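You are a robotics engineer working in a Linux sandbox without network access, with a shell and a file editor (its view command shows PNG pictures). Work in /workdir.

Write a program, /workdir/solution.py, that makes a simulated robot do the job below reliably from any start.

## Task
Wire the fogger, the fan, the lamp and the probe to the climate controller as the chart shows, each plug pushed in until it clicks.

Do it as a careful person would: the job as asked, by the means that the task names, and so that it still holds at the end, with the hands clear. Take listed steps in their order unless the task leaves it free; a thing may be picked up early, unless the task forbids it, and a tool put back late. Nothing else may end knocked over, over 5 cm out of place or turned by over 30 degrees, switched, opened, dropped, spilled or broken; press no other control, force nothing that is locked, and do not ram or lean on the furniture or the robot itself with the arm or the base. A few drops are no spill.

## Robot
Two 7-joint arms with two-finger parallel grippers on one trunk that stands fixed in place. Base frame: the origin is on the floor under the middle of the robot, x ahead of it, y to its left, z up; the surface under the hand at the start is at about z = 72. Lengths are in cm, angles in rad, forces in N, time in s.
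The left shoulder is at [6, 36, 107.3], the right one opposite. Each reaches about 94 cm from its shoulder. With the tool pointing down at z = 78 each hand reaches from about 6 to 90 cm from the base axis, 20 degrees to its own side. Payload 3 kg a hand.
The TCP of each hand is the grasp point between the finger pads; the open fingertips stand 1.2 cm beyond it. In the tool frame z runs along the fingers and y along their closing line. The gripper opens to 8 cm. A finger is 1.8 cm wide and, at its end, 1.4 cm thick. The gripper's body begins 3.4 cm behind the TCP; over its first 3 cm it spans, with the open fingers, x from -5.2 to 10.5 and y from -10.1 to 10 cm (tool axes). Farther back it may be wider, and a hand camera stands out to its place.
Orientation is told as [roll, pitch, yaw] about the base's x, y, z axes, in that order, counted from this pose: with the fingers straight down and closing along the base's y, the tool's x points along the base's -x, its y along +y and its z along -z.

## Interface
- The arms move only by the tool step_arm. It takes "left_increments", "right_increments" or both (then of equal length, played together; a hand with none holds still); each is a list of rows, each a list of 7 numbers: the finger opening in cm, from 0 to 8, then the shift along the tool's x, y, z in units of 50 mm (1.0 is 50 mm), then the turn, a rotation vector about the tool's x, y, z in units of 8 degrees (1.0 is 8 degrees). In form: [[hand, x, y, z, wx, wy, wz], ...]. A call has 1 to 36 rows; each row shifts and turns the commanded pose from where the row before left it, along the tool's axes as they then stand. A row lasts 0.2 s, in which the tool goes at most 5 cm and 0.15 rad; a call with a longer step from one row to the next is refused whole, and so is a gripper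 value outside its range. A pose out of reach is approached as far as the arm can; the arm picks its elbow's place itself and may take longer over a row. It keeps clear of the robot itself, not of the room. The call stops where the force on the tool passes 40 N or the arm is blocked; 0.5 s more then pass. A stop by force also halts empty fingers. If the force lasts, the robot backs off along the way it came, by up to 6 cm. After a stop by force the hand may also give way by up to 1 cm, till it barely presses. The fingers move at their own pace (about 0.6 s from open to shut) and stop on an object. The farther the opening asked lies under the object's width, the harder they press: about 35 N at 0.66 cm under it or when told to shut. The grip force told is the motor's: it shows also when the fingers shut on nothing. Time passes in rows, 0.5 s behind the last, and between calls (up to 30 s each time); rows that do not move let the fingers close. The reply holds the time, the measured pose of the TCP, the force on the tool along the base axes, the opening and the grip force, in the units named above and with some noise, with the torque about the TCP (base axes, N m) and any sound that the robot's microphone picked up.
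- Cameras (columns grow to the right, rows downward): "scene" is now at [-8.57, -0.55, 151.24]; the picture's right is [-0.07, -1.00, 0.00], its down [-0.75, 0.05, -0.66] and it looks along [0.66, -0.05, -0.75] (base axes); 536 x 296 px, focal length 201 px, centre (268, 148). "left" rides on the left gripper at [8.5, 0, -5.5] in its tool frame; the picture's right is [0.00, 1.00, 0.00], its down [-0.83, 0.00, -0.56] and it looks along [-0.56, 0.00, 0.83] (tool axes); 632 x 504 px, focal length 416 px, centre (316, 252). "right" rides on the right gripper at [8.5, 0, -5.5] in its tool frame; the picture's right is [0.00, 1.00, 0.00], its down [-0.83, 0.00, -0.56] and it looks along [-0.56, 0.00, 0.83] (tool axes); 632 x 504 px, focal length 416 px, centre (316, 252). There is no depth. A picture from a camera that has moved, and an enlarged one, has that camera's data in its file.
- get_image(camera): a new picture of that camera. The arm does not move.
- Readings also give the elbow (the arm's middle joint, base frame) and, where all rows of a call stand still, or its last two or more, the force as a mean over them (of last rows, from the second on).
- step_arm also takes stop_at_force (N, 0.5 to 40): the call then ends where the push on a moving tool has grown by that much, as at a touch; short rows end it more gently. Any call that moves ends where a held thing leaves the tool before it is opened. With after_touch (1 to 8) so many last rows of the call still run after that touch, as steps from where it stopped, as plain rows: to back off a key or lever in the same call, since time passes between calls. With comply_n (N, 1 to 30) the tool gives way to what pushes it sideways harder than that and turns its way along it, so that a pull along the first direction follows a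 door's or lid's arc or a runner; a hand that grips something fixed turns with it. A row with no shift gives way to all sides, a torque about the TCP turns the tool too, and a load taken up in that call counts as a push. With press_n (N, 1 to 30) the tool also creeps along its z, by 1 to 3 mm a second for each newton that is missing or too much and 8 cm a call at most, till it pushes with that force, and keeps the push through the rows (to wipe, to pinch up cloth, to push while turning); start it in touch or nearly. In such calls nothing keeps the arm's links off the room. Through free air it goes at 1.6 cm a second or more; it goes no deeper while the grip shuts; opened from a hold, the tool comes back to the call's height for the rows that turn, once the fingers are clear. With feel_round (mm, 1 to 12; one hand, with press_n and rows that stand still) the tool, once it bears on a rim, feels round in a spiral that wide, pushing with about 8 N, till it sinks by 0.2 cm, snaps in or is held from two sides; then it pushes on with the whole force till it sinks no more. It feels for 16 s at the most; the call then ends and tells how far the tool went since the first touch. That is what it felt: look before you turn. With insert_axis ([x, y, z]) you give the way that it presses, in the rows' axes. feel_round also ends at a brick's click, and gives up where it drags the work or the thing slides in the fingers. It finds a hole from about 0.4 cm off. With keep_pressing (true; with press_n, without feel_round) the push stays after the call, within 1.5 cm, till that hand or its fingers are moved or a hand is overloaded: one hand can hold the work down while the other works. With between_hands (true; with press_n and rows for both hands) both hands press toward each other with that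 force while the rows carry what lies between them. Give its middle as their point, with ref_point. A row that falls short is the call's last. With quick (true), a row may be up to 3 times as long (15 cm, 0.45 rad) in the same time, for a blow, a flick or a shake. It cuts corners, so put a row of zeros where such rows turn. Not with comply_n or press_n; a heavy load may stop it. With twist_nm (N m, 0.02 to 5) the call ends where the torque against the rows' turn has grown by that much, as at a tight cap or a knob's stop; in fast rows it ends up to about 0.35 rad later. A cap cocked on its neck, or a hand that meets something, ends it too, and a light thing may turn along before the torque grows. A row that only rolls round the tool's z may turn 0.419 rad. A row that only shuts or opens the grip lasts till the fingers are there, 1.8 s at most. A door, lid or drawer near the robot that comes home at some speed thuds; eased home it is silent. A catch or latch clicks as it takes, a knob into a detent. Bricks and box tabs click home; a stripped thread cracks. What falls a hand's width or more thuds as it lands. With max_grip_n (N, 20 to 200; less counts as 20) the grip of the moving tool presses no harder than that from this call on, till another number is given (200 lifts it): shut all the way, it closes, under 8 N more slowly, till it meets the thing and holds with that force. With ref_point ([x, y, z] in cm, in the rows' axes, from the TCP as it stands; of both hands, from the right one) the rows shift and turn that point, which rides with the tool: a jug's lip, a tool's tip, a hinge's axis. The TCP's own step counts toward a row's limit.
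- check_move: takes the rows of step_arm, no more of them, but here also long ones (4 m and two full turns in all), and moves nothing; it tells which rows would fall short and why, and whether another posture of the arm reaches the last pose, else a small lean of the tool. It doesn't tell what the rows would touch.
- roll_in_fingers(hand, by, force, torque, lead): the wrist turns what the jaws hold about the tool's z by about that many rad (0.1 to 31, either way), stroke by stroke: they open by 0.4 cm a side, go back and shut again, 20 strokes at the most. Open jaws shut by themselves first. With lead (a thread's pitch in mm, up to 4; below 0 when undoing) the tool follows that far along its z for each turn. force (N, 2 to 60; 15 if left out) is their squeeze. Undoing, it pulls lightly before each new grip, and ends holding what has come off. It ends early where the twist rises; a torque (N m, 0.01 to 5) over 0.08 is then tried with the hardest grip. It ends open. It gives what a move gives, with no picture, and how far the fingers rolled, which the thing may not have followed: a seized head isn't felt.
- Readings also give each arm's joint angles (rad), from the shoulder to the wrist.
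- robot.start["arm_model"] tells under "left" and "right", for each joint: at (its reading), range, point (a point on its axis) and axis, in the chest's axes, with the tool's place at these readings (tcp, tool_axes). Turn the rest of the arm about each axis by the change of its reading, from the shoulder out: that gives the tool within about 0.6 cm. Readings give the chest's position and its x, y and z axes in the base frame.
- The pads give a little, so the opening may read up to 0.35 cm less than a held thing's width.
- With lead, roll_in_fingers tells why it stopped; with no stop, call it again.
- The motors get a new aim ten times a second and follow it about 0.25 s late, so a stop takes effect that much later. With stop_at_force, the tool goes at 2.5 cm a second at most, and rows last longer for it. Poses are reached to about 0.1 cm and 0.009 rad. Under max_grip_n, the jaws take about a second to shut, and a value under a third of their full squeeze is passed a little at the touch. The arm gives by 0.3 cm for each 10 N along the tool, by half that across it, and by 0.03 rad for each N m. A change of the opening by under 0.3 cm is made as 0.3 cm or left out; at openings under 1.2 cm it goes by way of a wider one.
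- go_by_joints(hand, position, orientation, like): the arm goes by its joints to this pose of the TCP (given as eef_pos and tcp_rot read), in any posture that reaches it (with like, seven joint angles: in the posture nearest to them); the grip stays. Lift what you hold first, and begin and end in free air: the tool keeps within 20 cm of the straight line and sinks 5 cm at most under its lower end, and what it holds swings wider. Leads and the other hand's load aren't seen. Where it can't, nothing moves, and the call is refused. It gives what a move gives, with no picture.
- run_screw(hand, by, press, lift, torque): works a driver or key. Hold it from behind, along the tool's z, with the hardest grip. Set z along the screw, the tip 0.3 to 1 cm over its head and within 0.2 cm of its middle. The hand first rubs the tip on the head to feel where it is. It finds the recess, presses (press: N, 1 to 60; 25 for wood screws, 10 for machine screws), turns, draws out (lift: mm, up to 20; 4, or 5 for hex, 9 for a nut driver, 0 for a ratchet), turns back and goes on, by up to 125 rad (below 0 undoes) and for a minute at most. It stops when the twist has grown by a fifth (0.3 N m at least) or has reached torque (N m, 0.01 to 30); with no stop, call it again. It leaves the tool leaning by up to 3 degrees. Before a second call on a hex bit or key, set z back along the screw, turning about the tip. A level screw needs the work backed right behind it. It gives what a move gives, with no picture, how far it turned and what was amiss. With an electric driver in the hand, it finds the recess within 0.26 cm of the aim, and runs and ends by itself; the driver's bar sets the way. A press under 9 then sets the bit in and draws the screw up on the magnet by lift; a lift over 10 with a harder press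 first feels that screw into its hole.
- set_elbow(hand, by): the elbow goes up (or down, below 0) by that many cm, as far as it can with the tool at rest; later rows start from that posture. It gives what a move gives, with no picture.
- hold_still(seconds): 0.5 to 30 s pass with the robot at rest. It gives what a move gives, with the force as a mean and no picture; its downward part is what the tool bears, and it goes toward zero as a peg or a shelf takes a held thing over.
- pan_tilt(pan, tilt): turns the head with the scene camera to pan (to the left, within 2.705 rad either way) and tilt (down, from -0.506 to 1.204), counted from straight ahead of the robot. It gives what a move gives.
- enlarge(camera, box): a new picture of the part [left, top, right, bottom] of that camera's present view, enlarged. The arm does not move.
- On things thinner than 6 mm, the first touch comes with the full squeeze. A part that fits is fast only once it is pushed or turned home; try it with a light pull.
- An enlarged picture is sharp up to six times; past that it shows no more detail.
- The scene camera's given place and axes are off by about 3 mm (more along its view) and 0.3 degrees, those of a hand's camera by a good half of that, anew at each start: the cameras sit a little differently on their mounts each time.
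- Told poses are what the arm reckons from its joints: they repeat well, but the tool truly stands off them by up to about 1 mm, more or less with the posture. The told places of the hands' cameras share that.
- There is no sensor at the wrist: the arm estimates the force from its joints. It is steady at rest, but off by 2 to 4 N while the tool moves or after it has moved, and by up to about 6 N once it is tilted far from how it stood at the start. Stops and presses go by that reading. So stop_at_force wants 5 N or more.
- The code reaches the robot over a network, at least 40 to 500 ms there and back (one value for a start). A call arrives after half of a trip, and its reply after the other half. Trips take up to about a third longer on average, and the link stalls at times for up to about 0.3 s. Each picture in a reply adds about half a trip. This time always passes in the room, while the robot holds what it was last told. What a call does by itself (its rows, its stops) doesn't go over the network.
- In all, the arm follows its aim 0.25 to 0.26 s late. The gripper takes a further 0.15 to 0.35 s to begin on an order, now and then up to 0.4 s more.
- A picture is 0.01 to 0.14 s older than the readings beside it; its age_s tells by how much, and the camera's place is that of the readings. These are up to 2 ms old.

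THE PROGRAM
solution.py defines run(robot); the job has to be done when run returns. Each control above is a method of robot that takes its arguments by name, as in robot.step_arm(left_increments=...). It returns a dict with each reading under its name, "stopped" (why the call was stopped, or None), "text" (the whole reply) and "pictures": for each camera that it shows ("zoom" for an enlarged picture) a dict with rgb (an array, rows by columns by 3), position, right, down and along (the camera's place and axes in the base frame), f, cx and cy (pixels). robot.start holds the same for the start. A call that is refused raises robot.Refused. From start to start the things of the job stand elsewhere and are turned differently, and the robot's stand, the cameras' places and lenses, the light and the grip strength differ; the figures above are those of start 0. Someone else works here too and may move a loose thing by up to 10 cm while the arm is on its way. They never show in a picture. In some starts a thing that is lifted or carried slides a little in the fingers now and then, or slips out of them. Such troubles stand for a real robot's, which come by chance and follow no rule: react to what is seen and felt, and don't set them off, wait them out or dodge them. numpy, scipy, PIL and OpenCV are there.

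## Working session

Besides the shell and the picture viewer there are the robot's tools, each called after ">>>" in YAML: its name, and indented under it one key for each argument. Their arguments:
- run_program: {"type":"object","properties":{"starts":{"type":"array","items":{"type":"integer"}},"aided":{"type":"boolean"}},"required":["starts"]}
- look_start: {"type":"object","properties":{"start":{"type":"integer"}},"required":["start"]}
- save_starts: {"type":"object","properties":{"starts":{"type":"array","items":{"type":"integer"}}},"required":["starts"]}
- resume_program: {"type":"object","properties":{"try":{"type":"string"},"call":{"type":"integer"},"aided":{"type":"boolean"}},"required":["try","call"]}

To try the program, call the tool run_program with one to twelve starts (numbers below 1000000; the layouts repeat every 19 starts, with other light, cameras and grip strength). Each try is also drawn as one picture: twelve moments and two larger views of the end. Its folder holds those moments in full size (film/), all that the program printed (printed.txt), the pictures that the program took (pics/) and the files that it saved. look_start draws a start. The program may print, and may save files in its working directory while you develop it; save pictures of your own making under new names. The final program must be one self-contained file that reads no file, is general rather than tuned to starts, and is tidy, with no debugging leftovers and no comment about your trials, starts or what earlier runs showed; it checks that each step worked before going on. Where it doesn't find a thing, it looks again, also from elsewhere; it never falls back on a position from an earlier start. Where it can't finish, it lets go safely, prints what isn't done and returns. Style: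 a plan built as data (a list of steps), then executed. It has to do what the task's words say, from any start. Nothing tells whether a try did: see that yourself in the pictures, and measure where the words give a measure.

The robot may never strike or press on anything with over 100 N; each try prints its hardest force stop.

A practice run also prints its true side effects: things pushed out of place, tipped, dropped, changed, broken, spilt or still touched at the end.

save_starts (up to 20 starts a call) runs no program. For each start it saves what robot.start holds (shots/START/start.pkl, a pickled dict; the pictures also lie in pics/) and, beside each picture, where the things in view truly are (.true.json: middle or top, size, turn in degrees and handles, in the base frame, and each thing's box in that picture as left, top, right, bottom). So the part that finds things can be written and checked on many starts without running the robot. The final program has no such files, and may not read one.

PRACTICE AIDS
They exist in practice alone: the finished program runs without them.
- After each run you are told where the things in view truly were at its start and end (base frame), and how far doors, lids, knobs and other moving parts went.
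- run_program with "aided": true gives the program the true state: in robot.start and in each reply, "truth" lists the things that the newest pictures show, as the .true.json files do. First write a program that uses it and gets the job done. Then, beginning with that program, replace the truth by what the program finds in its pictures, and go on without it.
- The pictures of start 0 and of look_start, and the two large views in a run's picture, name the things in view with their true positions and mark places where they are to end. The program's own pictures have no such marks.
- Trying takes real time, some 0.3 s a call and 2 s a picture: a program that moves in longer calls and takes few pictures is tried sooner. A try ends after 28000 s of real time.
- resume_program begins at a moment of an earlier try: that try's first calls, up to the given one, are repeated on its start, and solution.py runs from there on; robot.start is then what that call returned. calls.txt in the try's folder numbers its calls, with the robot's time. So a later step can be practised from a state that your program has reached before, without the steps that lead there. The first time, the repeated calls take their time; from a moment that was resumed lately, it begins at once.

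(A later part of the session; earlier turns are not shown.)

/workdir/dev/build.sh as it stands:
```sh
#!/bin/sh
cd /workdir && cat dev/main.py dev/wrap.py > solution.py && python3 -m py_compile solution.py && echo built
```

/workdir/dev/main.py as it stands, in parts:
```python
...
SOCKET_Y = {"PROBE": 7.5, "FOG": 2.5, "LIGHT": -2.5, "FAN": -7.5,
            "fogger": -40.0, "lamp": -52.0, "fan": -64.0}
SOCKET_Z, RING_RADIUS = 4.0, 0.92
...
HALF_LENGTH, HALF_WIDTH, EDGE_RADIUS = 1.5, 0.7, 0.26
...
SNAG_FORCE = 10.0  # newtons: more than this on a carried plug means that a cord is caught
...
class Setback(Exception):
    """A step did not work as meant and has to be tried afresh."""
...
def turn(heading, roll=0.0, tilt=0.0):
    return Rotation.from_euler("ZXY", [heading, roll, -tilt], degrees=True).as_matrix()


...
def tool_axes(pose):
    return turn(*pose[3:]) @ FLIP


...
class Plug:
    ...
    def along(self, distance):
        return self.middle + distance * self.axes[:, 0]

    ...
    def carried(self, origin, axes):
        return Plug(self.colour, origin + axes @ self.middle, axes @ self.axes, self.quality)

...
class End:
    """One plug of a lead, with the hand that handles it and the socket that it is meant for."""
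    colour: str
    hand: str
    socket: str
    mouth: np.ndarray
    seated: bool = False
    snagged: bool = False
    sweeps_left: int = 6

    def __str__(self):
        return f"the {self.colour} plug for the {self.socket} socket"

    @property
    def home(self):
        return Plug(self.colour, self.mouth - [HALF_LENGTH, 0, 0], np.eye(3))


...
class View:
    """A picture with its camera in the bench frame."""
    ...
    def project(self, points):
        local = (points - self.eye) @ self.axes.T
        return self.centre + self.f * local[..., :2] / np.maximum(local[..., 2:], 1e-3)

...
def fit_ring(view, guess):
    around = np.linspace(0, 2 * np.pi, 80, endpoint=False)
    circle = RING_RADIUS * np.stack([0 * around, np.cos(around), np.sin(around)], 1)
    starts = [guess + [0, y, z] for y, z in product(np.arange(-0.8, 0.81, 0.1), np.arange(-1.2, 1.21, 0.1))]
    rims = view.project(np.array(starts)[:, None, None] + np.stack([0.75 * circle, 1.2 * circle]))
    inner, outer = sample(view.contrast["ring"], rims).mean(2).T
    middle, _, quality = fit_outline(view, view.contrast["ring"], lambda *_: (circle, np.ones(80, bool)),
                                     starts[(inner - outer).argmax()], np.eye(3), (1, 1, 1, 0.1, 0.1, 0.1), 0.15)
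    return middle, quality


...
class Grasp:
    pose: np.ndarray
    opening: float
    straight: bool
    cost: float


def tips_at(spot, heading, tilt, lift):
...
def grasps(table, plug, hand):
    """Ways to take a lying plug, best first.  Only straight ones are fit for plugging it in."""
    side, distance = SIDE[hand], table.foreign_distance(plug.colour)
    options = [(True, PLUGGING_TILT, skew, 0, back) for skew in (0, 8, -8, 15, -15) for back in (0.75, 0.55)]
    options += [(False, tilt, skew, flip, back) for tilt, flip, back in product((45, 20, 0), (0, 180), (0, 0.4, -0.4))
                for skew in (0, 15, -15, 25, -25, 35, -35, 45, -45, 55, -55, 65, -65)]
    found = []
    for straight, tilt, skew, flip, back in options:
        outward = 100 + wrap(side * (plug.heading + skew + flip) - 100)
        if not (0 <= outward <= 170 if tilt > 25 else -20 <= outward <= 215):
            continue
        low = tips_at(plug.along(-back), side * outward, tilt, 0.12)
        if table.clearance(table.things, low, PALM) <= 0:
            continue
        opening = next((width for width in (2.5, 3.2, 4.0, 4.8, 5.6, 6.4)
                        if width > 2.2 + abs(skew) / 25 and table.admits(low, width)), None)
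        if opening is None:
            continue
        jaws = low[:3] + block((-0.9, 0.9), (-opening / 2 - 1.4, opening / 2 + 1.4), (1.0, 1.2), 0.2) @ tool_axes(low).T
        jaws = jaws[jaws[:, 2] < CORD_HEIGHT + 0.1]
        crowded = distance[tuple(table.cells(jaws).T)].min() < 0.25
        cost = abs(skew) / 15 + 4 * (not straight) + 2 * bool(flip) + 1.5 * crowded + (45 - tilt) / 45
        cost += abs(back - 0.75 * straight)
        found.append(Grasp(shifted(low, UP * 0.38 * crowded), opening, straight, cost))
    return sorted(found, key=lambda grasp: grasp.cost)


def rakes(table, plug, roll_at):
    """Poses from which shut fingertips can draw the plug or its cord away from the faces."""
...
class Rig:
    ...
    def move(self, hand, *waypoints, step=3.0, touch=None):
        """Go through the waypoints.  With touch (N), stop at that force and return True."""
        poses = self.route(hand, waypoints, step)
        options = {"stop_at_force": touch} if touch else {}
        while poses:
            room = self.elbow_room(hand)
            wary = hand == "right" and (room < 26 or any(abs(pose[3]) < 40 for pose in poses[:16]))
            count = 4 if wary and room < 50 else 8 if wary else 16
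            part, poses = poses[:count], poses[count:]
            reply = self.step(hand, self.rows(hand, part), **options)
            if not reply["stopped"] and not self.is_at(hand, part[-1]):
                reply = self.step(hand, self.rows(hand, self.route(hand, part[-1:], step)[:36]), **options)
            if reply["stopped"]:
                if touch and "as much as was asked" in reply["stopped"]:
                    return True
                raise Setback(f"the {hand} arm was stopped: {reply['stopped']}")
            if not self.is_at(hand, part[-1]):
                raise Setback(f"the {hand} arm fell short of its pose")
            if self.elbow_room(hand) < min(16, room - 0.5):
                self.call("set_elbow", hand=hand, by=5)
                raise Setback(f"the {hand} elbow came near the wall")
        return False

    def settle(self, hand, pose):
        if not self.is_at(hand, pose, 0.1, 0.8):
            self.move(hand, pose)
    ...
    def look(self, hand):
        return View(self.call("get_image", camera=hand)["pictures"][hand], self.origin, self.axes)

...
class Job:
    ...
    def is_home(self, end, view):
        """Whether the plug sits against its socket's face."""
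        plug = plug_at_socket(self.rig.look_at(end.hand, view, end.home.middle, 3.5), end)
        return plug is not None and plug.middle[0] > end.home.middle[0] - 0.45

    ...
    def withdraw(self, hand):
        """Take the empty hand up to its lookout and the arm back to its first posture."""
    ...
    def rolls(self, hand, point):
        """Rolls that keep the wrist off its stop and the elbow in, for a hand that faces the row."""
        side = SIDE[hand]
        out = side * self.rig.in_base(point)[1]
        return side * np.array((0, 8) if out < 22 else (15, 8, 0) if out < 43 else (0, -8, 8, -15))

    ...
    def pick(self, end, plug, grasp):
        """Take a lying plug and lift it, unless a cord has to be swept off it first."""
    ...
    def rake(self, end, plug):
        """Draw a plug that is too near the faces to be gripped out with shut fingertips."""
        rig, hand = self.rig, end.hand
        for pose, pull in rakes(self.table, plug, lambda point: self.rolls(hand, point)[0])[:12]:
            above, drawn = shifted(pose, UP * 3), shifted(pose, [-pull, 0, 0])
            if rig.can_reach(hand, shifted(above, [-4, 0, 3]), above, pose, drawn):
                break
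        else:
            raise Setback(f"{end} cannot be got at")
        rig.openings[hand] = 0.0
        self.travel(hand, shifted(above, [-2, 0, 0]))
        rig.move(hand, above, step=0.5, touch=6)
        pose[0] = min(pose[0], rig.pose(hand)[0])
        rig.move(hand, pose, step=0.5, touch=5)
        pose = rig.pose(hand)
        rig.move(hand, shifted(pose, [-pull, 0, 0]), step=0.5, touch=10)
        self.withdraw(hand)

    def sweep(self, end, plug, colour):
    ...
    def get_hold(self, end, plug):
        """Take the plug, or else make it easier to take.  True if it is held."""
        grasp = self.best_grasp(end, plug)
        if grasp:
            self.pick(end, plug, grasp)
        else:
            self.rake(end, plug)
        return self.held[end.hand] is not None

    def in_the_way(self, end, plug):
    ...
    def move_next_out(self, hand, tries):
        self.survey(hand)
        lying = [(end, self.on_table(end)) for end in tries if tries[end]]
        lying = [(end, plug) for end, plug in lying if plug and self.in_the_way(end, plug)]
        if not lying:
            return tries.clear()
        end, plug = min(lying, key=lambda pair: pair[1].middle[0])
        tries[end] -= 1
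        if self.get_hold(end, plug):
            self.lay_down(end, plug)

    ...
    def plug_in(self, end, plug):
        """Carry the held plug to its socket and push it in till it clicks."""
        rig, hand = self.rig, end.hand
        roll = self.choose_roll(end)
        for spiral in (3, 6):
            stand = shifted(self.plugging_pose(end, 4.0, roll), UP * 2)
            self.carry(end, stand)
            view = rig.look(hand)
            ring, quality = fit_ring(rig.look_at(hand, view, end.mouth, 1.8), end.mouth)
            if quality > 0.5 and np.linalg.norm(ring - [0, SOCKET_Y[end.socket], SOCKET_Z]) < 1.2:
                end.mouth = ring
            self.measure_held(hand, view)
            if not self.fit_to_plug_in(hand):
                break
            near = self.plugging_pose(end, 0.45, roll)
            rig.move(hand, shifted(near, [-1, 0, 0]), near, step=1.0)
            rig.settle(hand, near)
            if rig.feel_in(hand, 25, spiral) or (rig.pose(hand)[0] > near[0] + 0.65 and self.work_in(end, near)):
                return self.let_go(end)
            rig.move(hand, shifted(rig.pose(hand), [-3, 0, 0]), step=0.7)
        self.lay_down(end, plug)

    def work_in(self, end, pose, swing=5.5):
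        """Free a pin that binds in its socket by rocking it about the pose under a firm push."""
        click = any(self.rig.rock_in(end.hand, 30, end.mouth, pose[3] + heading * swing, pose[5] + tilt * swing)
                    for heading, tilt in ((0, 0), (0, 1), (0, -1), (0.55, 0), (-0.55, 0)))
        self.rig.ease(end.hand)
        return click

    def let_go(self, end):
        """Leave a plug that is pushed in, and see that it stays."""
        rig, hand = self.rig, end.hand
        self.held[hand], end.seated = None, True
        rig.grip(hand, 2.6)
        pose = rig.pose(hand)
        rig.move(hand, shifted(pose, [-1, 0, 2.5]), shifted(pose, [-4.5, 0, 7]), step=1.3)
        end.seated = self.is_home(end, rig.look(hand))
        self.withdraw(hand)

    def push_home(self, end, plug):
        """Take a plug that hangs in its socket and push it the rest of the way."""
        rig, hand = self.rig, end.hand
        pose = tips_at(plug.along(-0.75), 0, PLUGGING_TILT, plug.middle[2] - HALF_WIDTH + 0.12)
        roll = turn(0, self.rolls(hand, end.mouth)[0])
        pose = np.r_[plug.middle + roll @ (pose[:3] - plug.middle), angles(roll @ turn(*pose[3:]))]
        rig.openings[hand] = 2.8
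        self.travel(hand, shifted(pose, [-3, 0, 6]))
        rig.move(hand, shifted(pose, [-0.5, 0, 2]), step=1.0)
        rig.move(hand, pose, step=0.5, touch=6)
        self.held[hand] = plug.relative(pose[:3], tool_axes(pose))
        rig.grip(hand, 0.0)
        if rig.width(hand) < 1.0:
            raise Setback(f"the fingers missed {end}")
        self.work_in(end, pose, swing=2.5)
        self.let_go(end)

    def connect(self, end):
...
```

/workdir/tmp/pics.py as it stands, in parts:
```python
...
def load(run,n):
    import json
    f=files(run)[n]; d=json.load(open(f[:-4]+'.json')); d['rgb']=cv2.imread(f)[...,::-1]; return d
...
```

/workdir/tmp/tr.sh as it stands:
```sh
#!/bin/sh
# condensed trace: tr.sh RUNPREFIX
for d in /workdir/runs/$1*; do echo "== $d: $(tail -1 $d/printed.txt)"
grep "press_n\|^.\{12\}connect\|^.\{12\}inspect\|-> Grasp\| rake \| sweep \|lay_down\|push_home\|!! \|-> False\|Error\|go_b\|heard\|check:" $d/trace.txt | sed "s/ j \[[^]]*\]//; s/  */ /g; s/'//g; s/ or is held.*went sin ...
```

```bash
cd /workdir; tmp/tr.sh 014_start5 140 | head -64; grep -A1 "plug_at_socket View yellow/left" runs/014_start5/trace.txt | grep -- "->" | head -8 | cut -c1-100; grep -A1 "fit_ring" runs/014_start5/trace.txt | grep -- "->"| cut -c1-100
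```

```text
== /workdir/runs/014_start5: sim 1101 s, real 1182 s, 714 calls
 16 23.3 -> Grasp([-5.56 -64.76 1.6 -34.42 0 45] open 4.8 straight False cost 7.0)
 30 40.1 lay_down yellow/right Plug(yellow [-5.38 -64.88 0.7] [-79.42 0 -0] q0.97)
 42 57.2 -> Grasp([-3.47 -53.76 1.6 -19.2 0 45] open 6.4 straight False cost 8.7)
 53 72.3 !! the fingers missed the blue plug for the fogger socket
 64 88.4 rake blue/right Plug(blue [-0.23 -57.13 0.7] [-54.33 0 -0] q1.00)
 85 116.0 connect blue/left
 89 120.8 -> Grasp([-9.11 -2.43 1.6 60.04 0 45] open 4.0 straight False cost 6.3)
 105 144.2 . step l 10 {25, fr: 3} [-2.81 2.28 4.97 1.51 14.95 44.81] F [-0.1, 0.2, -2.5] w 1.33 el 109: [0.57, 0.04, 0.06] heard: snap
 109 147.8 -> False
 114 155.2 push_home blue/left Plug(blue [-2.2 2.17 4] [-1.23 0.82 -0.02] q0.89)
 121 167.8 . step l 4 {30} [-3.17 2.26 4.95 -0.03 15.38 44.5] F [-30.6, 8.6, 9.0] w 1.29 el 109 
 122 169.7 . step l 6 {30} [-3.22 2.33 4.84 -0.44 15.22 46.6] F [-29.7, 8.8, 8.2] w 1.29 el 109 
 123 171.8 . step l 7 {30} [-3.14 2.28 4.93 0.1 15.44 42.98] F [-30.4, 8.3, 5.4] w 1.29 el 108 
 124 173.6 . step l 5 {30} [-3.15 2.23 4.86 1.39 15.44 44.27] F [-30.3, 9.8, 9.0] w 1.29 el 108 
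 125 175.5 . step l 6 {30} [-3.18 2.34 4.81 -1.17 15.12 45.35] F [-28.9, 8.2, 6.0] w 1.29 el 109 
 126 176.6 -> False
 130 180.7 -> False
 135 189.0 push_home blue/left Plug(blue [-2.18 2.28 4] [-1.05 15.05 -0.04] q1.00)
 142 201.4 . step l 4 {30} [-3.12 2.24 4.88 -0.13 15.28 44.35] F [-28.6, 6.5, 6.4] w 1.33 el 108 
 143 203.3 . step l 6 {30} [-3.16 2.3 4.77 0.12 15.12 46.64] F [-31.0, 9.5, 8.7] w 1.33 el 109 
 144 205.4 . step l 7 {30} [-3.08 2.26 4.87 0.15 15.23 43.48] F [-30.0, 10.2, 6.6] w 1.33 el 108 
 145 207.1 . step l 5 {30} [-3.1 2.21 4.84 1.35 15.53 44.23] F [-31.4, 9.8, 7.3] w 1.33 el 108 
 146 209.1 . step l 6 {30} [-3.1 2.34 4.83 -1.29 15.24 44.89] F [-31.3, 8.5, 7.7] w 1.33 el 109 
 147 210.2 -> False
 151 214.9 -> False
 156 222.9 push_home blue/left Plug(blue [-2.26 2.12 4] [2.8 16.44 0.43] q1.00)
 163 235.4 . step l 4 {30} [-3.22 2.16 5.05 0.13 15.07 43.98] F [-28.7, 7.8, 8.1] w 1.29 el 108 
 164 237.1 . step l 6 {30} [-3.29 2.3 4.93 -0.35 15.17 47.08] F [-3.1, 1.6, 4.8] w 1.29 el 109 s are from after the stop); th
 165 239.2 . step l 7 {30} [-3.13 2.28 5.05 -0.4 15.35 41.43] F [-28.2, 4.8, 4.8] w 1.29 el 108 
 166 241.1 . step l 6 {30} [-3.19 2.25 4.93 1.72 15.29 44.84] F [-28.3, 5.6, 9.2] w 1.29 el 108 
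 167 243.0 . step l 6 {30} [-3.19 2.32 4.91 -1.23 15.07 44.84] F [-30.0, 0.9, 7.1] w 1.29 el 109 
 168 244.2 -> False
 172 248.2 -> False
 177 255.8 push_home blue/left Plug(blue [-2.26 2.26 4] [-0.77 15.42 0.01] q1.00)
 184 268.1 . step l 4 {30} [-3.19 2.26 4.93 -0.18 15.04 44.47] F [-28.9, 8.8, 8.4] w 1.29 el 108 
 185 270.0 . step l 6 {30} [-3.22 2.32 4.79 0.25 14.91 46.95] F [-29.4, 6.7, 10.5] w 1.29 el 108 
 186 272.1 . step l 7 {30} [-3.13 2.3 4.93 -0.27 14.94 42.85] F [-30.2, 6.6, 6.1] w 1.29 el 108 
 187 273.8 . step l 5 {30} [-3.14 2.24 4.82 1.37 14.93 44.56] F [-28.8, 9.8, 5.8] w 1.29 el 108 
 188 275.8 . step l 6 {30} [-3.15 2.35 4.81 -0.84 14.64 45.03] F [-29.9, 7.5, 7.2] w 1.29 el 109 
 189 276.9 -> False
 193 281.6 -> False
 198 289.2 push_home blue/left Plug(blue [-2.21 2.22 4] [-0.72 13.64 0.09] q1.00)
 205 301.5 . step l 4 {30} [-3.13 2.28 4.93 -0.39 14.86 44.11] F [-28.5, 8.9, 9.0] w 1.33 el 108 
 206 303.4 . step l 6 {30} [-3.18 2.34 4.78 -0.07 14.86 46.99] F [-30.8, 10.1, 9.5] w 1.29 el 108 
 207 305.5 . step l 7 {30} [-3.08 2.26 4.92 0.14 15.01 43.48] F [-28.0, 8.4, 4.3] w 1.29 el 108 
 208 307.2 . step l 5 {30} [-3.1 2.21 4.89 1.1 14.86 44.11] F [-30.4, 8.7, 8.4] w 1.29 el 108 
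 209 309.1 . step l 6 {30} [-3.12 2.36 4.82 -0.91 15.22 45.44] F [-30.8, 8.3, 8.7] w 1.29 el 108 
 210 310.3 -> False
 214 314.5 -> False
 219 322.5 push_home blue/left Plug(blue [-2.29 2.13 4] [0.99 -14.98 -0.17] q0.98)
 226 334.9 . step l 4 {30} [-3.25 2.2 5.05 -0.21 15.38 44.13] F [-28.6, 8.1, 7.8] w 1.29 el 108 
 227 336.8 . step l 6 {30} [-3.29 2.28 4.92 -0.22 15.53 47] F [-32.0, 11.3, 11.8] w 1.29 el 108 
 228 339.0 . step l 7 {30} [-3.19 2.22 5.06 0.13 15.47 43.23] F [-29.8, 10.0, 8.5] w 1.29 el 108 
 229 340.7 . step l 5 {30} [-3.21 2.17 5.01 1.38 15.5 44.35] F [-30.7, 12.4, 12.0] w 1.29 el 108 
 230 342.6 . step l 6 {30} [-3.21 2.31 4.98 -1.24 15.56 44.98] F [-28.4, 11.3, 8.0] w 1.29 el 108 
 231 343.8 -> False
 238 353.9 connect blue/right
 242 358.0 -> Grasp([-6.02 -47.91 1.6 -30.09 0 45] open 5.6 straight False cost 7.7)
 255 374.7 lay_down blue/right Plug(blue [-5.84 -48.02 0.7] [-85.09 0 -0] q1.00)
 268 393.4 -> Grasp([-18.8 -42.49 1.6 -114.57 0 45] open 2.5 straight True cost 0.0)
 287 420.5 . step r 10 {25, fr: 3} [-2.69 -39.87 4.97 -0.82 -0.45 44.69] F [1.0, -0.9, 3.3] w 1.33 el 50: [0.68, -0.04, 0.05] heard: snap
 301 438.2 connect red/left
 305 442.4 -> Grasp([-27.91 23.17 1.6 101.18 0 45] open 2.5 straight True cost 0.0)
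 613  938.8             -> Plug(yellow [-2.2 -2.49 4] [1.79 0.82 0.03] q0.94)
 618  946.9       -> Plug(yellow [-2.16 -2.85 4] [2.18 13.81 0.18] q1.00)
 634  972.1             -> Plug(yellow [-2.24 -2.53 4] [2.67 0.92 0.05] q0.91)
 639  979.7       -> Plug(yellow [-2.2 -2.86 4] [2.34 15.39 0.21] q1.00)
 655 1005.3             -> Plug(yellow [-2.22 -2.41 4] [-0.44 4.55 -0.02] q0.96)
 660 1012.9       -> Plug(yellow [-2.19 -2.74 4] [-1.04 12.51 -0.14] q1.00)
 676 1038.7             -> Plug(yellow [-2.24 -2.39 4] [-0.57 4.74 -0.03] q0.97)
 681 1046.4       -> Plug(yellow [-2.2 -2.74 4] [-1.02 12.34 -0.15] q1.00)
 102  137.6         -> ([0.12 2.13 4.09], 0.44)
 283  413.1         -> ([0.04 -39.79 4.08], 1.00)
 319  472.1         -> ([0.07 -8.01 4.48], 0.39)
 565  860.3         -> ([0.22 -63.83 4.09], 1.00)
 605  927.9         -> ([-0.04 -2.86 4.31], 0.25)
```

```bash
cd /workdir; for s in 2 4 6; do tmp/tr.sh 014_start$s 130 | grep -v "fr: 3.*snap\|connect\|go_b\|True cost [01]"; done; grep -h -B6 "!! the fingers missed" runs/014_start[25]/trace.txt | grep -v "^--" | sed "s/ j \[[^]]*\]//; s/  */ /g; s/'//g" | cut -c1-160 | grep "step\|missed" | uniq | head -12
```

```text
== /workdir/runs/014_start2: sim 546 s, real 774 s, 365 calls
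 13 18.1 -> Grasp([-7.76 9.47 1.6 45.57 0 45] open 4.8 straight False cost 7.0)
 21 31.7 lay_down blue/left Plug(blue [-7.61 9.62 0.7] [90.57 0 0] q1.00)
 33 45.5 -> Grasp([-5.28 -2.82 1.98 34.77 0 45] open 5.6 straight False cost 9.2)
 38 55.4 !! the fingers missed the yellow plug for the LIGHT socket
 46 69.0 -> Grasp([-2.97 -0.97 1.98 17.18 0 45] open 4.0 straight False cost 7.8)
 54 81.5 lay_down yellow/left Plug(yellow [-2.77 -0.91 0.7] [52.18 0 0] q0.92)
 69 105.2 -> Grasp([-7.82 -44.1 1.98 -47.67 0 45] open 4.8 straight False cost 8.5)
 77 117.7 lay_down blue/right Plug(blue [-7.68 -44.26 0.7] [-92.67 0 -0] q0.99)
 89 135.0 -> Grasp([-3.94 -57.8 1.6 -18.11 0 45] open 6.4 straight False cost 8.3)
 101 150.5 lay_down yellow/right Plug(yellow [-3.74 -57.87 0.7] [-83.11 0 -0] q0.99)
 135 204.8 . step l 10 {25, fr: 3} [-3.06 2.64 5.09 -2.91 0.87 43.72] F [-0.5, -0.3, -1.7] w 1.33 el 117: [0.39, 0.2, 0.19]
 136 206.7 . step l 6 {30} [-2.64 2.44 4.93 -0.6 0.85 45.21] F [-29.7, 2.5, 5.4] w 1.33 el 116 heard: snap
 164 254.6 . step r 10 {25, fr: 3} [-2.49 -40.18 5.1 2.58 -0.16 44.58] F [1.5, 3.4, -1.3] w 1.33 el 53: [0.28, -0.15, 0.35]
 165 256.5 . step r 6 {30} [-2.1 -40.02 4.94 0.96 0 45.72] F [-30.7, -1.5, 6.7] w 1.33 el 54 heard: snap
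 200 314.7 . step l 10 {25, fr: 3} [-2.53 -7.57 5.02 0.07 0.2 44.4] F [-0.8, 0.4, -0.8] w 1.33 el 111: [0.69, -0.03, 0.06] heard: 
 229 355.6 . step r 10 {25, fr: 3} [-2.1 -64.04 5.28 -0.85 -0.21 43.89] F [-0.4, 1.3, -0.2] w 1.33 el 26: [0.68, 0.0, 0.05] heard:
 266 412.2 . step l 10 {25, fr: 3} [-2.96 -2.43 5.23 -1.29 0.29 43.6] F [-0.3, -1.2, -3.5] w 1.33 el 112: [0.29, 0.13, 0.2]
 267 414.2 . step l 6 {30} [-2.54 -2.56 5.09 -0.16 0.49 45.09] F [-29.6, 4.3, 5.4] w 1.33 el 111 heard: snap
 296 454.4 . step r 10 {25, fr: 3} [-2.1 -51.76 4.88 -0.81 -14.9 44.67] F [-0.4, 1.0, 0.3] w 1.33 el 52: [0.67, -0.02, 0.07] heard
 307 467.8 -> Grasp([-2.43 14.2 1.32 86.68 0 0] open 2.5 straight False cost 5.0)
 315 481.0 lay_down green/left Plug(green [-2.43 14.2 0.7] [86.68 0 -0] q1.00)
 345 527.2 . step l 10 {25, fr: 3} [-2.68 7.21 4.88 -0.13 15.53 44.6] F [-1.7, 0.1, -2.4] w 1.33 el 108: [0.99, -0.04, 0.09] heard
 353 539.4 inspect
== /workdir/runs/014_start4: sim 382 s, real 707 s, 284 calls
 13 15.7 -> Grasp([-6.06 7.41 1.6 28.52 0 45] open 5.6 straight False cost 7.7)
 21 26.8 lay_down green/left Plug(green [-5.87 7.52 0.7] [83.52 0 -0] q1.00)
 55 78.3 . step l 10 {25, fr: 3} [-1.94 2.28 5.07 -1.83 1.04 43.38] F [-0.1, -1.3, 0.1] w 1.33 el 120: [0.7, 0.11, 0.11] heard: sn
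 83 124.4 . step r 10 {25, fr: 3} [-2.26 -40.08 4.93 -0.05 -16.65 44.98] F [-7.5, 1.0, 1.0] w 1.33 el 62 went since the first touc
 84 125.7 . step r 4 {30} [-1.96 -40.09 4.9 -0.28 -15.85 45.37] F [-30.0, -3.9, 8.8] w 1.33 el 62 heard: snap
 119 189.8 . step l 10 {25, fr: 3} [-2.1 -7.9 4.86 1.28 1.56 44.31] F [-0.8, 0.4, -2.4] w 1.33 el 115: [0.74, -0.06, -0.01] heard:
 148 229.3 . step r 10 {25, fr: 3} [-2.05 -64.34 4.95 0.21 0.57 44.69] F [0.1, 1.9, 0.8] w 1.33 el 32: [0.63, -0.03, 0.07] heard: 
 185 272.2 . step l 10 {25, fr: 3} [-2.11 -2.81 5.08 -0.21 1.15 44.42] F [-0.5, -0.1, -0.5] w 1.33 el 116: [0.61, 0.01, 0.07] hear
 214 307.1 . step r 10 {25, fr: 3} [-2.07 -52.33 5.02 0.4 -0.28 44.81] F [-2.5, -1.8, 0.4] w 1.33 el 37: [0.66, 0.0, 0.04] heard: 
 228 322.7 -> Grasp([-11.93 9.47 1.6 98.44 0 45] open 2.5 straight False cost 4.0)
 236 333.3 lay_down green/left Plug(green [-11.96 9.68 0.7] [98.44 0 -0] q1.00)
 265 366.4 . step l 10 {25, fr: 3} [-2.13 7.19 4.97 -0.19 0.29 44.58] F [-0.8, 0.2, -2.5] w 1.33 el 119: [1.02, -0.01, 0.09] heard
 272 375.8 inspect
== /workdir/runs/014_start6: sim 436 s, real 666 s, 311 calls
 13 17.1 -> Grasp([-4.6 -2.06 1.98 25.97 0 45] open 6.4 straight False cost 9.8)
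 21 29.5 lay_down yellow/left Plug(yellow [-4.41 -1.96 0.7] [90.97 0 0] q1.00)
 36 53.4 -> Grasp([-9.92 -62.71 1.6 -68.75 0 45] open 4.0 straight False cost 5.7)
 44 65.5 lay_down yellow/right Plug(yellow [-9.85 -62.9 0.7] [-93.75 0 -0] q0.98)
 76 109.7 . step l 10 {25, fr: 3} [-2.1 2.35 5 -0.79 15.33 44.67] F [-0.6, -2.1, 1.0] w 1.33 el 111: [0.68, 0.02, 0.05] heard: sna
 87 123.0 -> Grasp([-6.25 -45.79 1.6 -38.73 0 45] open 4.0 straight False cost 6.1)
 106 147.8 . step r 10 {25, fr: 3} [-2.42 -39.78 4.89 -2.02 -0.45 44.92] F [-1.0, -0.1, 2.0] w 1.33 el 52: [0.73, -0.01, 0.07] hea
 171 240.8 . step r 10 {25, fr: 3} [-2.35 -63.59 4.96 -0.83 -14.94 44.14] F [-0.4, -0.3, 3.8] w 1.33 el 37: [0.7, 0.03, 0.08] hear
 208 300.6 . step l 10 {25, fr: 3} [-2.48 -2.37 5.19 -0.87 0.62 43.61] F [-0.5, -2.3, -1.2] w 1.33 el 107: [0.27, -0.04, 0.16]
 209 302.4 . step l 5 {30} [-2.11 -2.4 5.08 -0.69 0.77 44.81] F [-29.5, 1.5, 4.4] w 1.33 el 107 heard: snap
 242 346.1 . step r 10 {25, fr: 3} [-2.18 -51.61 4.96 -0.25 -15.02 44.71] F [-0.3, -0.9, 2.7] w 1.33 el 49: [0.61, -0.01, 0.06] he
 255 360.9 -> Grasp([-1.74 18.29 1.32 90.54 0 0] open 2.5 straight False cost 5.0)
 263 373.4 lay_down green/left Plug(green [-1.74 18.29 0.7] [90.54 0 -0] q1.00)
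 292 420.1 . step l 10 {25, fr: 3} [-1.96 7.35 4.89 -0.87 15.31 44.78] F [-1.3, -1.0, -3.2] w 1.33 el 110: [0.99, -0.02, 0.08] hea
 299 429.6 inspect
 35 49.6 . step l 11 [-5.35 -2.96 8.93 34.65 0 44.81] F [-0.4, 0.5, -0.8] w 5.56 el 112 
 37 53.5 . step l 14 {stop_at_force: 6} [-5.53 -3.03 2.09 34.94 -0.28 45.15] F [0.1, -0.1, -0.8] w 5.56 el 111 
 38 55.4 . step l 2 [-5.55 -3.05 2.14 34.94 -0.28 45.15] F [-1.5, -0.6, 0.2] w 0.24 el 111 
 38 55.4 !! the fingers missed the yellow plug for the LIGHT socket
 49 66.0 . step r 4 {stop_at_force: 6} [-3.49 -53.67 6.67 -19.33 -0.28 44.81] F [1.7, -1.0, 4.0] w 6.38 el 44 
 50 67.6 . step r 4 {stop_at_force: 6} [-3.44 -53.76 4.54 -19.22 0 45.21] F [-0.7, -0.3, 4.0] w 6.38 el 45 
 51 69.1 . step r 4 {stop_at_force: 6} [-3.6 -53.75 2.67 -19.26 0.37 44.86] F [0.5, -0.9, 2.7] w 6.38 el 45 
 52 70.4 . step r 2 {stop_at_force: 6} [-3.44 -53.71 1.6 -18.76 0 45.21] F [0.7, -0.4, 3.8] w 6.38 el 45 
 53 72.3 . step r 2 [-3.53 -53.99 1.74 -19.1 -0.16 45.21] F [0.3, -2.5, 3.0] w 0.23 el 45 s are from after the stop); the commanded pose is now the measured one
 53 72.3 !! the fingers missed the blue plug for the fogger socket
```

```bash
cd /workdir; grep " bench " runs/014_start*/trace.txt | cut -c1-120; grep "TRUE" runs/014_start5/trace.txt | head -8 | cut -c1-150;  python3 tmp/pics.py 014_start5 101 102 108 109 319 605 48 63 4
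```

```text
runs/014_start2/trace.txt:  10   15.6   bench [68.52 18.07 72] [-0.36 0 -0]
runs/014_start4/trace.txt:  10   14.2   bench [68.23 8.39 72] [0.03 0 -0]
runs/014_start5/trace.txt:  10   16.3   bench [68.84 27.94 72] [-0.35 0 -0]
runs/014_start6/trace.txt:  10   15.4   bench [63.18 22.93 72] [0.16 0 -0]
  12   18.8       Plug(blue [-9.35 2.08 0.7] [96.28 -0 0] q1.00) TRUE-est [0.3 0.33 0] yaw 96.0 tilt 90
  12   18.8       Plug(red [-28.15 24.12 0.7] [102.19 0 -0] q0.94) TRUE-est [0.26 0.27 0] yaw 101.0 tilt 90
  12   18.8       Plug(green [-6.81 16.54 0.7] [93.9 -0 -0] q0.95) TRUE-est [0.17 0.58 0] yaw 95.0 tilt 90
  12   18.8       Plug(yellow [-16.44 -2.16 0.7] [99.94 -0 -0] q1.00) TRUE-est [0.31 0.32 0] yaw 99.0 tilt 90
  15   23.3       Plug(blue [-3.26 -54.21 0.7] [-83.55 0 -0] q1.00) TRUE-est [0.06 -0.05 0] yaw -84.0 tilt 90
  15   23.3       Plug(red [-14.31 -45.15 0.7] [-78.38 0 -0] q1.00) TRUE-est [0.15 -0.08 0] yaw -79.0 tilt 90
  15   23.3       Plug(yellow [-5.38 -64.88 0.7] [-79.42 0 -0] q0.97) TRUE-est [0.04 0.01 0] yaw -81.0 tilt 90
  30   40.1         held Plug(yellow [-4.7 -65.23 5.31] [-33.39 0 -0.13] q0.90) rel Plug(yellow [1.06 0.06 -0.79] [1.15 0.08 -0.22] q0.90) TRUE-est [-
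```

View /workdir/tmp/a.png

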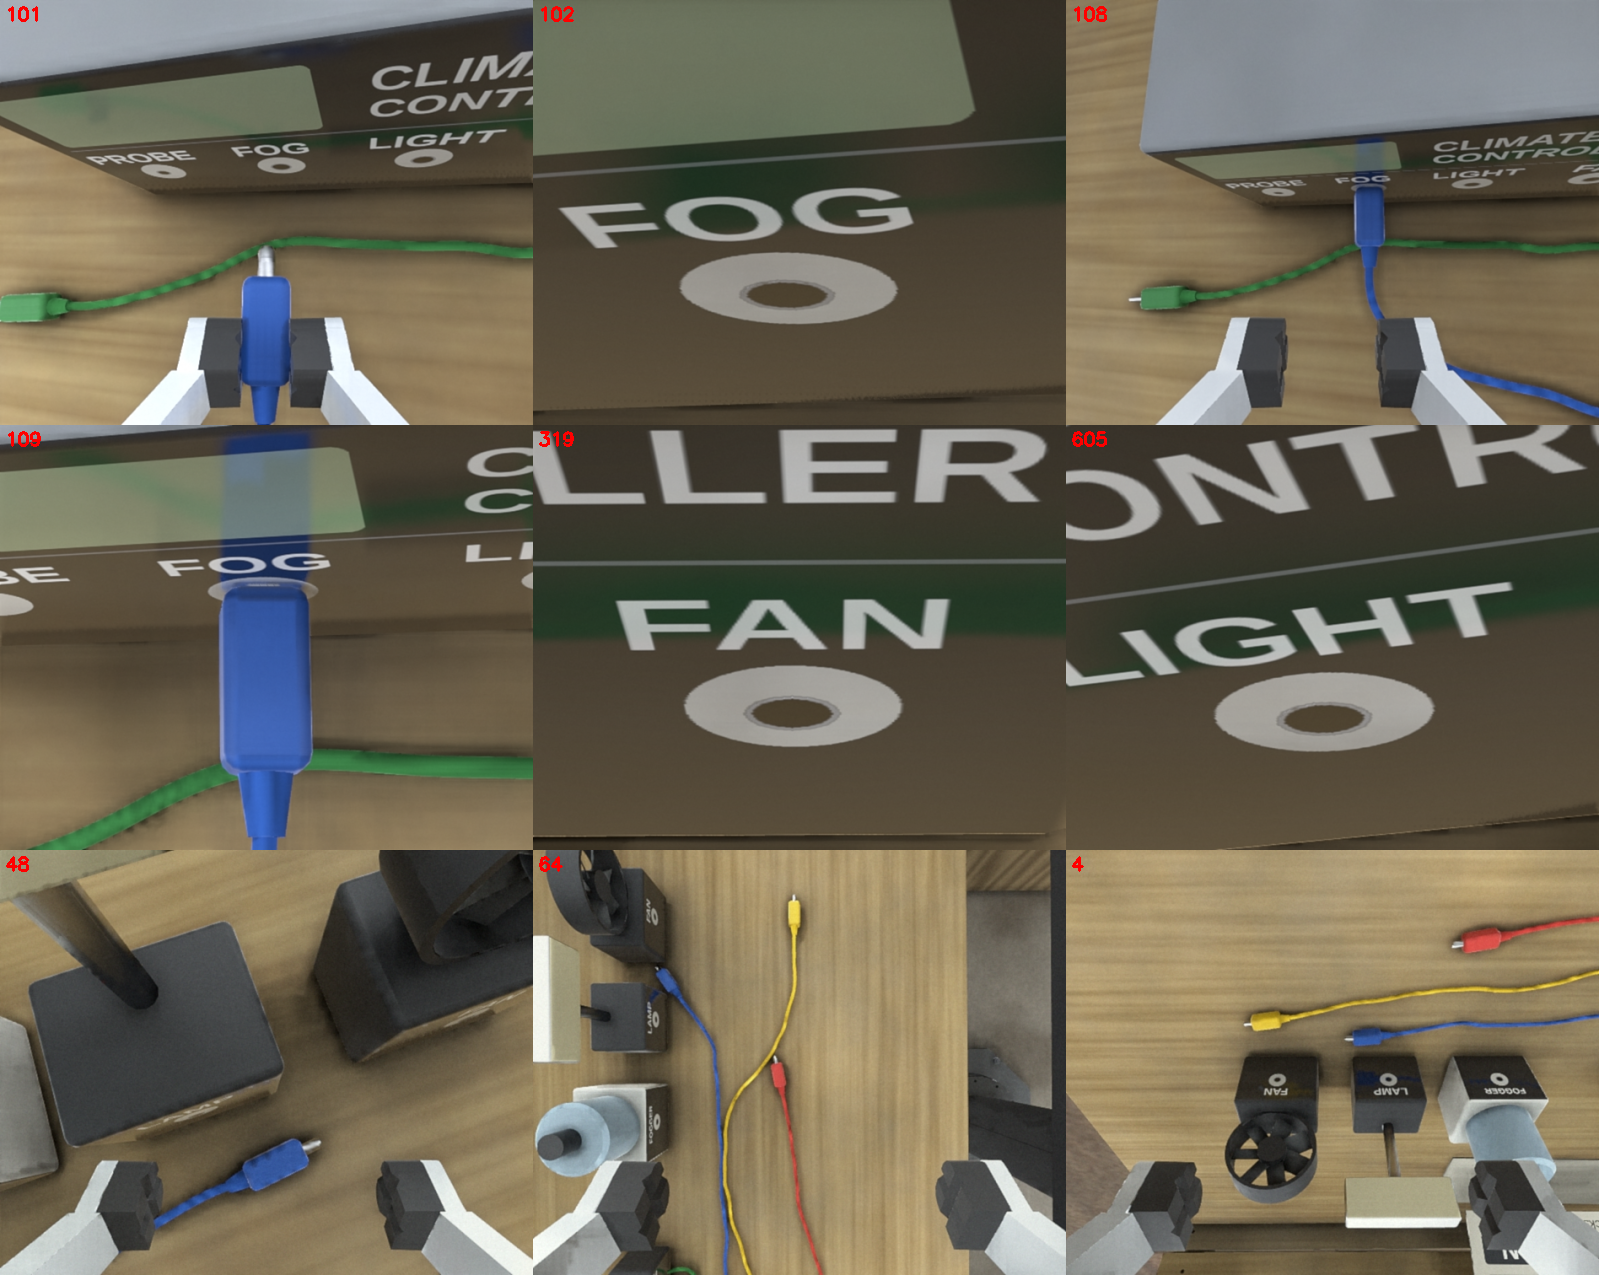

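```bash
cd /workdir; python3 - <<'EOF'
s=open('dev/main.py').read()
def rep(a,b,n=1):
    global s
    assert s.count(a)==n,(a,s.count(a))
    s=s.replace(a,b)
rep('''    starts = [guess + [0, y, z] for y, z in product(np.arange(-0.8, 0.81, 0.1), np.arange(-1.2, 1.21, 0.1))]
    rims = view.project(np.array(starts)[:, None, None] + np.stack([0.75 * circle, 1.2 * circle]))
''','''    starts = guess + list(product(np.arange(-1.1, 1.11, 0.05), np.arange(-0.9, 0.91, 0.1), np.arange(-0.8, 0.81, 0.2)))
    rims = view.project(starts[:, None, None] + np.stack([0.85 * circle[::2], 1.15 * circle[::2]]))
''')
open('dev/main.py','w').write(s)
EOF
cat > tmp/t7.py <<'EOF'
"ring fits in all ring zooms"
import sys,re,time,numpy as np; sys.path.insert(0,'dev'); sys.path.insert(0,'tmp')
import main as M, pics
np.set_printoptions(precision=2,suppress=True)
V=lambda s:np.array(s.split(),float)
for run in sys.argv[1:]:
  L=open(f'runs/{run}/trace.txt').readlines(); out=[]
  for i,l in enumerate(L):
    if ' bench ' in l: o,a=map(V,re.findall(r'\[(.*?)\]',l)); A=M.turn(a[0])
    m=re.search(r'fit_ring View \[(.*?)\]',l)
    if m:
        g=V(m[1]); old=re.search(r'\[(.*?)\], (\S+)\)',L[i+1]); t0=time.time()
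        r,q=M.fit_ring(M.View(pics.load(run,int(l[:4])),o,A),g)
        out.append(f'{r-g}{q:.1f}' + ('' if np.abs(r-V(old[1])).max()<0.05 else '*'))
  print(run,*out,'%.1fs'%(time.time()-t0))
EOF
python3 tmp/t7.py 014_start5 014_start2 014_start4 014_start6 013_start14 013_start11 | sed 's/  */ /g'
```

```text
014_start5 [-0.66 0.1 -0.06]1.0* [0.05 0.21 0.05]1.0 [-0.57 0.07 -0.12]1.0* [0.26 0.16 0.01]1.0* [-0.67 0.1 0.05]1.0* 0.1s
014_start2 [-0.01 -0.27 0.2 ]1.0 [ 0.25 -0.11 0.01]1.0 [ 0.12 -0.26 0.09]1.0* [ 0.4 -0.15 -0.02]1.0* [ 0.02 -0.26 0.23]1.0 [ 0.34 -0.14 0.04]1.0 [-0. -0.27 0.05]1.0 0.1s
014_start4 [ 0.45 -0.37 -0.08]1.0* [ 0.53 -0.64 -0.22]1.0* [ 0.47 -0.39 -0.15]1.0* [ 0.58 -0.54 -0.24]1.0* [ 0.47 -0.32 -0.09]1.0* [ 0.57 -0.54 -0.19]1.0* [ 0.5 -0.36 -0.18]1.0* 0.1s
014_start6 [ 0.46 0.02 -0.03]1.0* [ 0.24 0.24 -0.04]1.0 [ 0.46 -0.02 -0.03]1.0 [ 0.21 0.21 -0.05]1.0* [0.43 0.01 0.04]1.0* [ 0.2 0.21 -0.05]1.0 [ 0.54 0.04 -0.13]1.0* 0.1s
013_start14 [-0.17 -0.33 0.25]1.0 [ 0.21 -0.44 -0.03]1.0 [-0.07 -0.33 0.25]1.0 [ 0.4 -0.5 -0.12]1.0* [-0.15 -0.34 0.34]1.0 [ 0.33 -0.42 -0.15]1.0* [-0.15 -0.3 0.15]1.0 0.1s
013_start11 [ 0.13 0.07 -0.01]1.0 [-0.03 0.03 -0.11]1.0 [0.14 0.05 0.02]1.0 [-0.05 0.07 -0.15]1.0 [0.09 0.07 0.08]1.0 [-0.08 0.06 -0.05]1.0* [ 0.21 0.07 -0.14]1.0* 0.1s
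```

```bash
cd /workdir; python3 - <<'EOF'
s=open('dev/main.py').read()
def rep(a,b,n=1):
    global s
    assert s.count(a)==n,(a,s.count(a))
    s=s.replace(a,b)
rep("np.linalg.norm(ring - [0, SOCKET_Y[end.socket], SOCKET_Z]) < 1.2","np.linalg.norm(ring - [0, SOCKET_Y[end.socket], SOCKET_Z]) < 1.5")
rep("end.home.middle[0] - 0.45","end.home.middle[0] - 0.55")
rep('''    snagged: bool = False
    sweeps_left: int = 6
''','''    clicked: bool = False
    snagged: bool = False
    sweeps_left: int = 6
    rakes_done: int = 0
''')
rep('''    straight: bool
    cost: float
''','''    straight: bool
    skew: float
    cost: float
''')
rep("opening, straight, cost))","opening, straight, abs(skew), cost))")
rep('''        """Draw a plug that is too near the faces to be gripped out with shut fingertips."""
        rig, hand = self.rig, end.hand
        for pose, pull in rakes(self.table, plug, lambda point: self.rolls(hand, point)[0])[:12]:
''','''        """Draw a plug away from the faces with shut fingertips.  False if no stroke is to be had."""
        rig, hand = self.rig, end.hand
        for pose, pull in rakes(self.table, plug, lambda point: self.rolls(hand, point)[0])[:12]:
''')
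rep('''            raise Setback(f"{end} cannot be got at")
        rig.openings[hand] = 0.0
''','''            return False
        end.rakes_done += 1
        rig.openings[hand] = 0.0
''')
rep('''step=0.5, touch=10)
        self.withdraw(hand)
''','''step=0.5, touch=SNAG_FORCE)
        self.withdraw(hand)
        return True
''')
rep('''        if grasp:
            self.pick(end, plug, grasp)
        else:
            self.rake(end, plug)
        return self.held[end.hand] is not None
''','''        awkward = grasp is None or (grasp.skew > 50 and end.rakes_done < 2)
        if awkward and self.rake(end, plug):
            return False
        if grasp is None:
            raise Setback(f"{end} cannot be got at")
        self.pick(end, plug, grasp)
        return self.held[end.hand] is not None
''')
rep('''self.work_in(end, near)):
                return self.let_go(end)
''','''self.work_in(end, near)):
                end.clicked = True
                return self.let_go(end)
''')
rep('''        self.work_in(end, pose, swing=2.5)
        self.let_go(end)
''','''        end.clicked = self.work_in(end, pose, swing=1.5 if end.clicked else 5.5) or end.clicked
        if end.clicked:
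            pose = rig.pose(hand)
            end.mouth[0] = min(end.mouth[0], self.held[hand].carried(pose[:3], tool_axes(pose)).along(HALF_LENGTH)[0])
        self.let_go(end)
''')
rep('''        end.seated = self.is_home(end, rig.look(hand))
''','''        end.seated = self.is_home(end, rig.look(hand)) and end.clicked
''')
rep('''        if self.get_hold(end, plug):
            (self.plug_in''','''        end.clicked = False
        if self.get_hold(end, plug):
            (self.plug_in''')
open('dev/main.py','w').write(s)
EOF
dev/build.sh
```

```text
built
```

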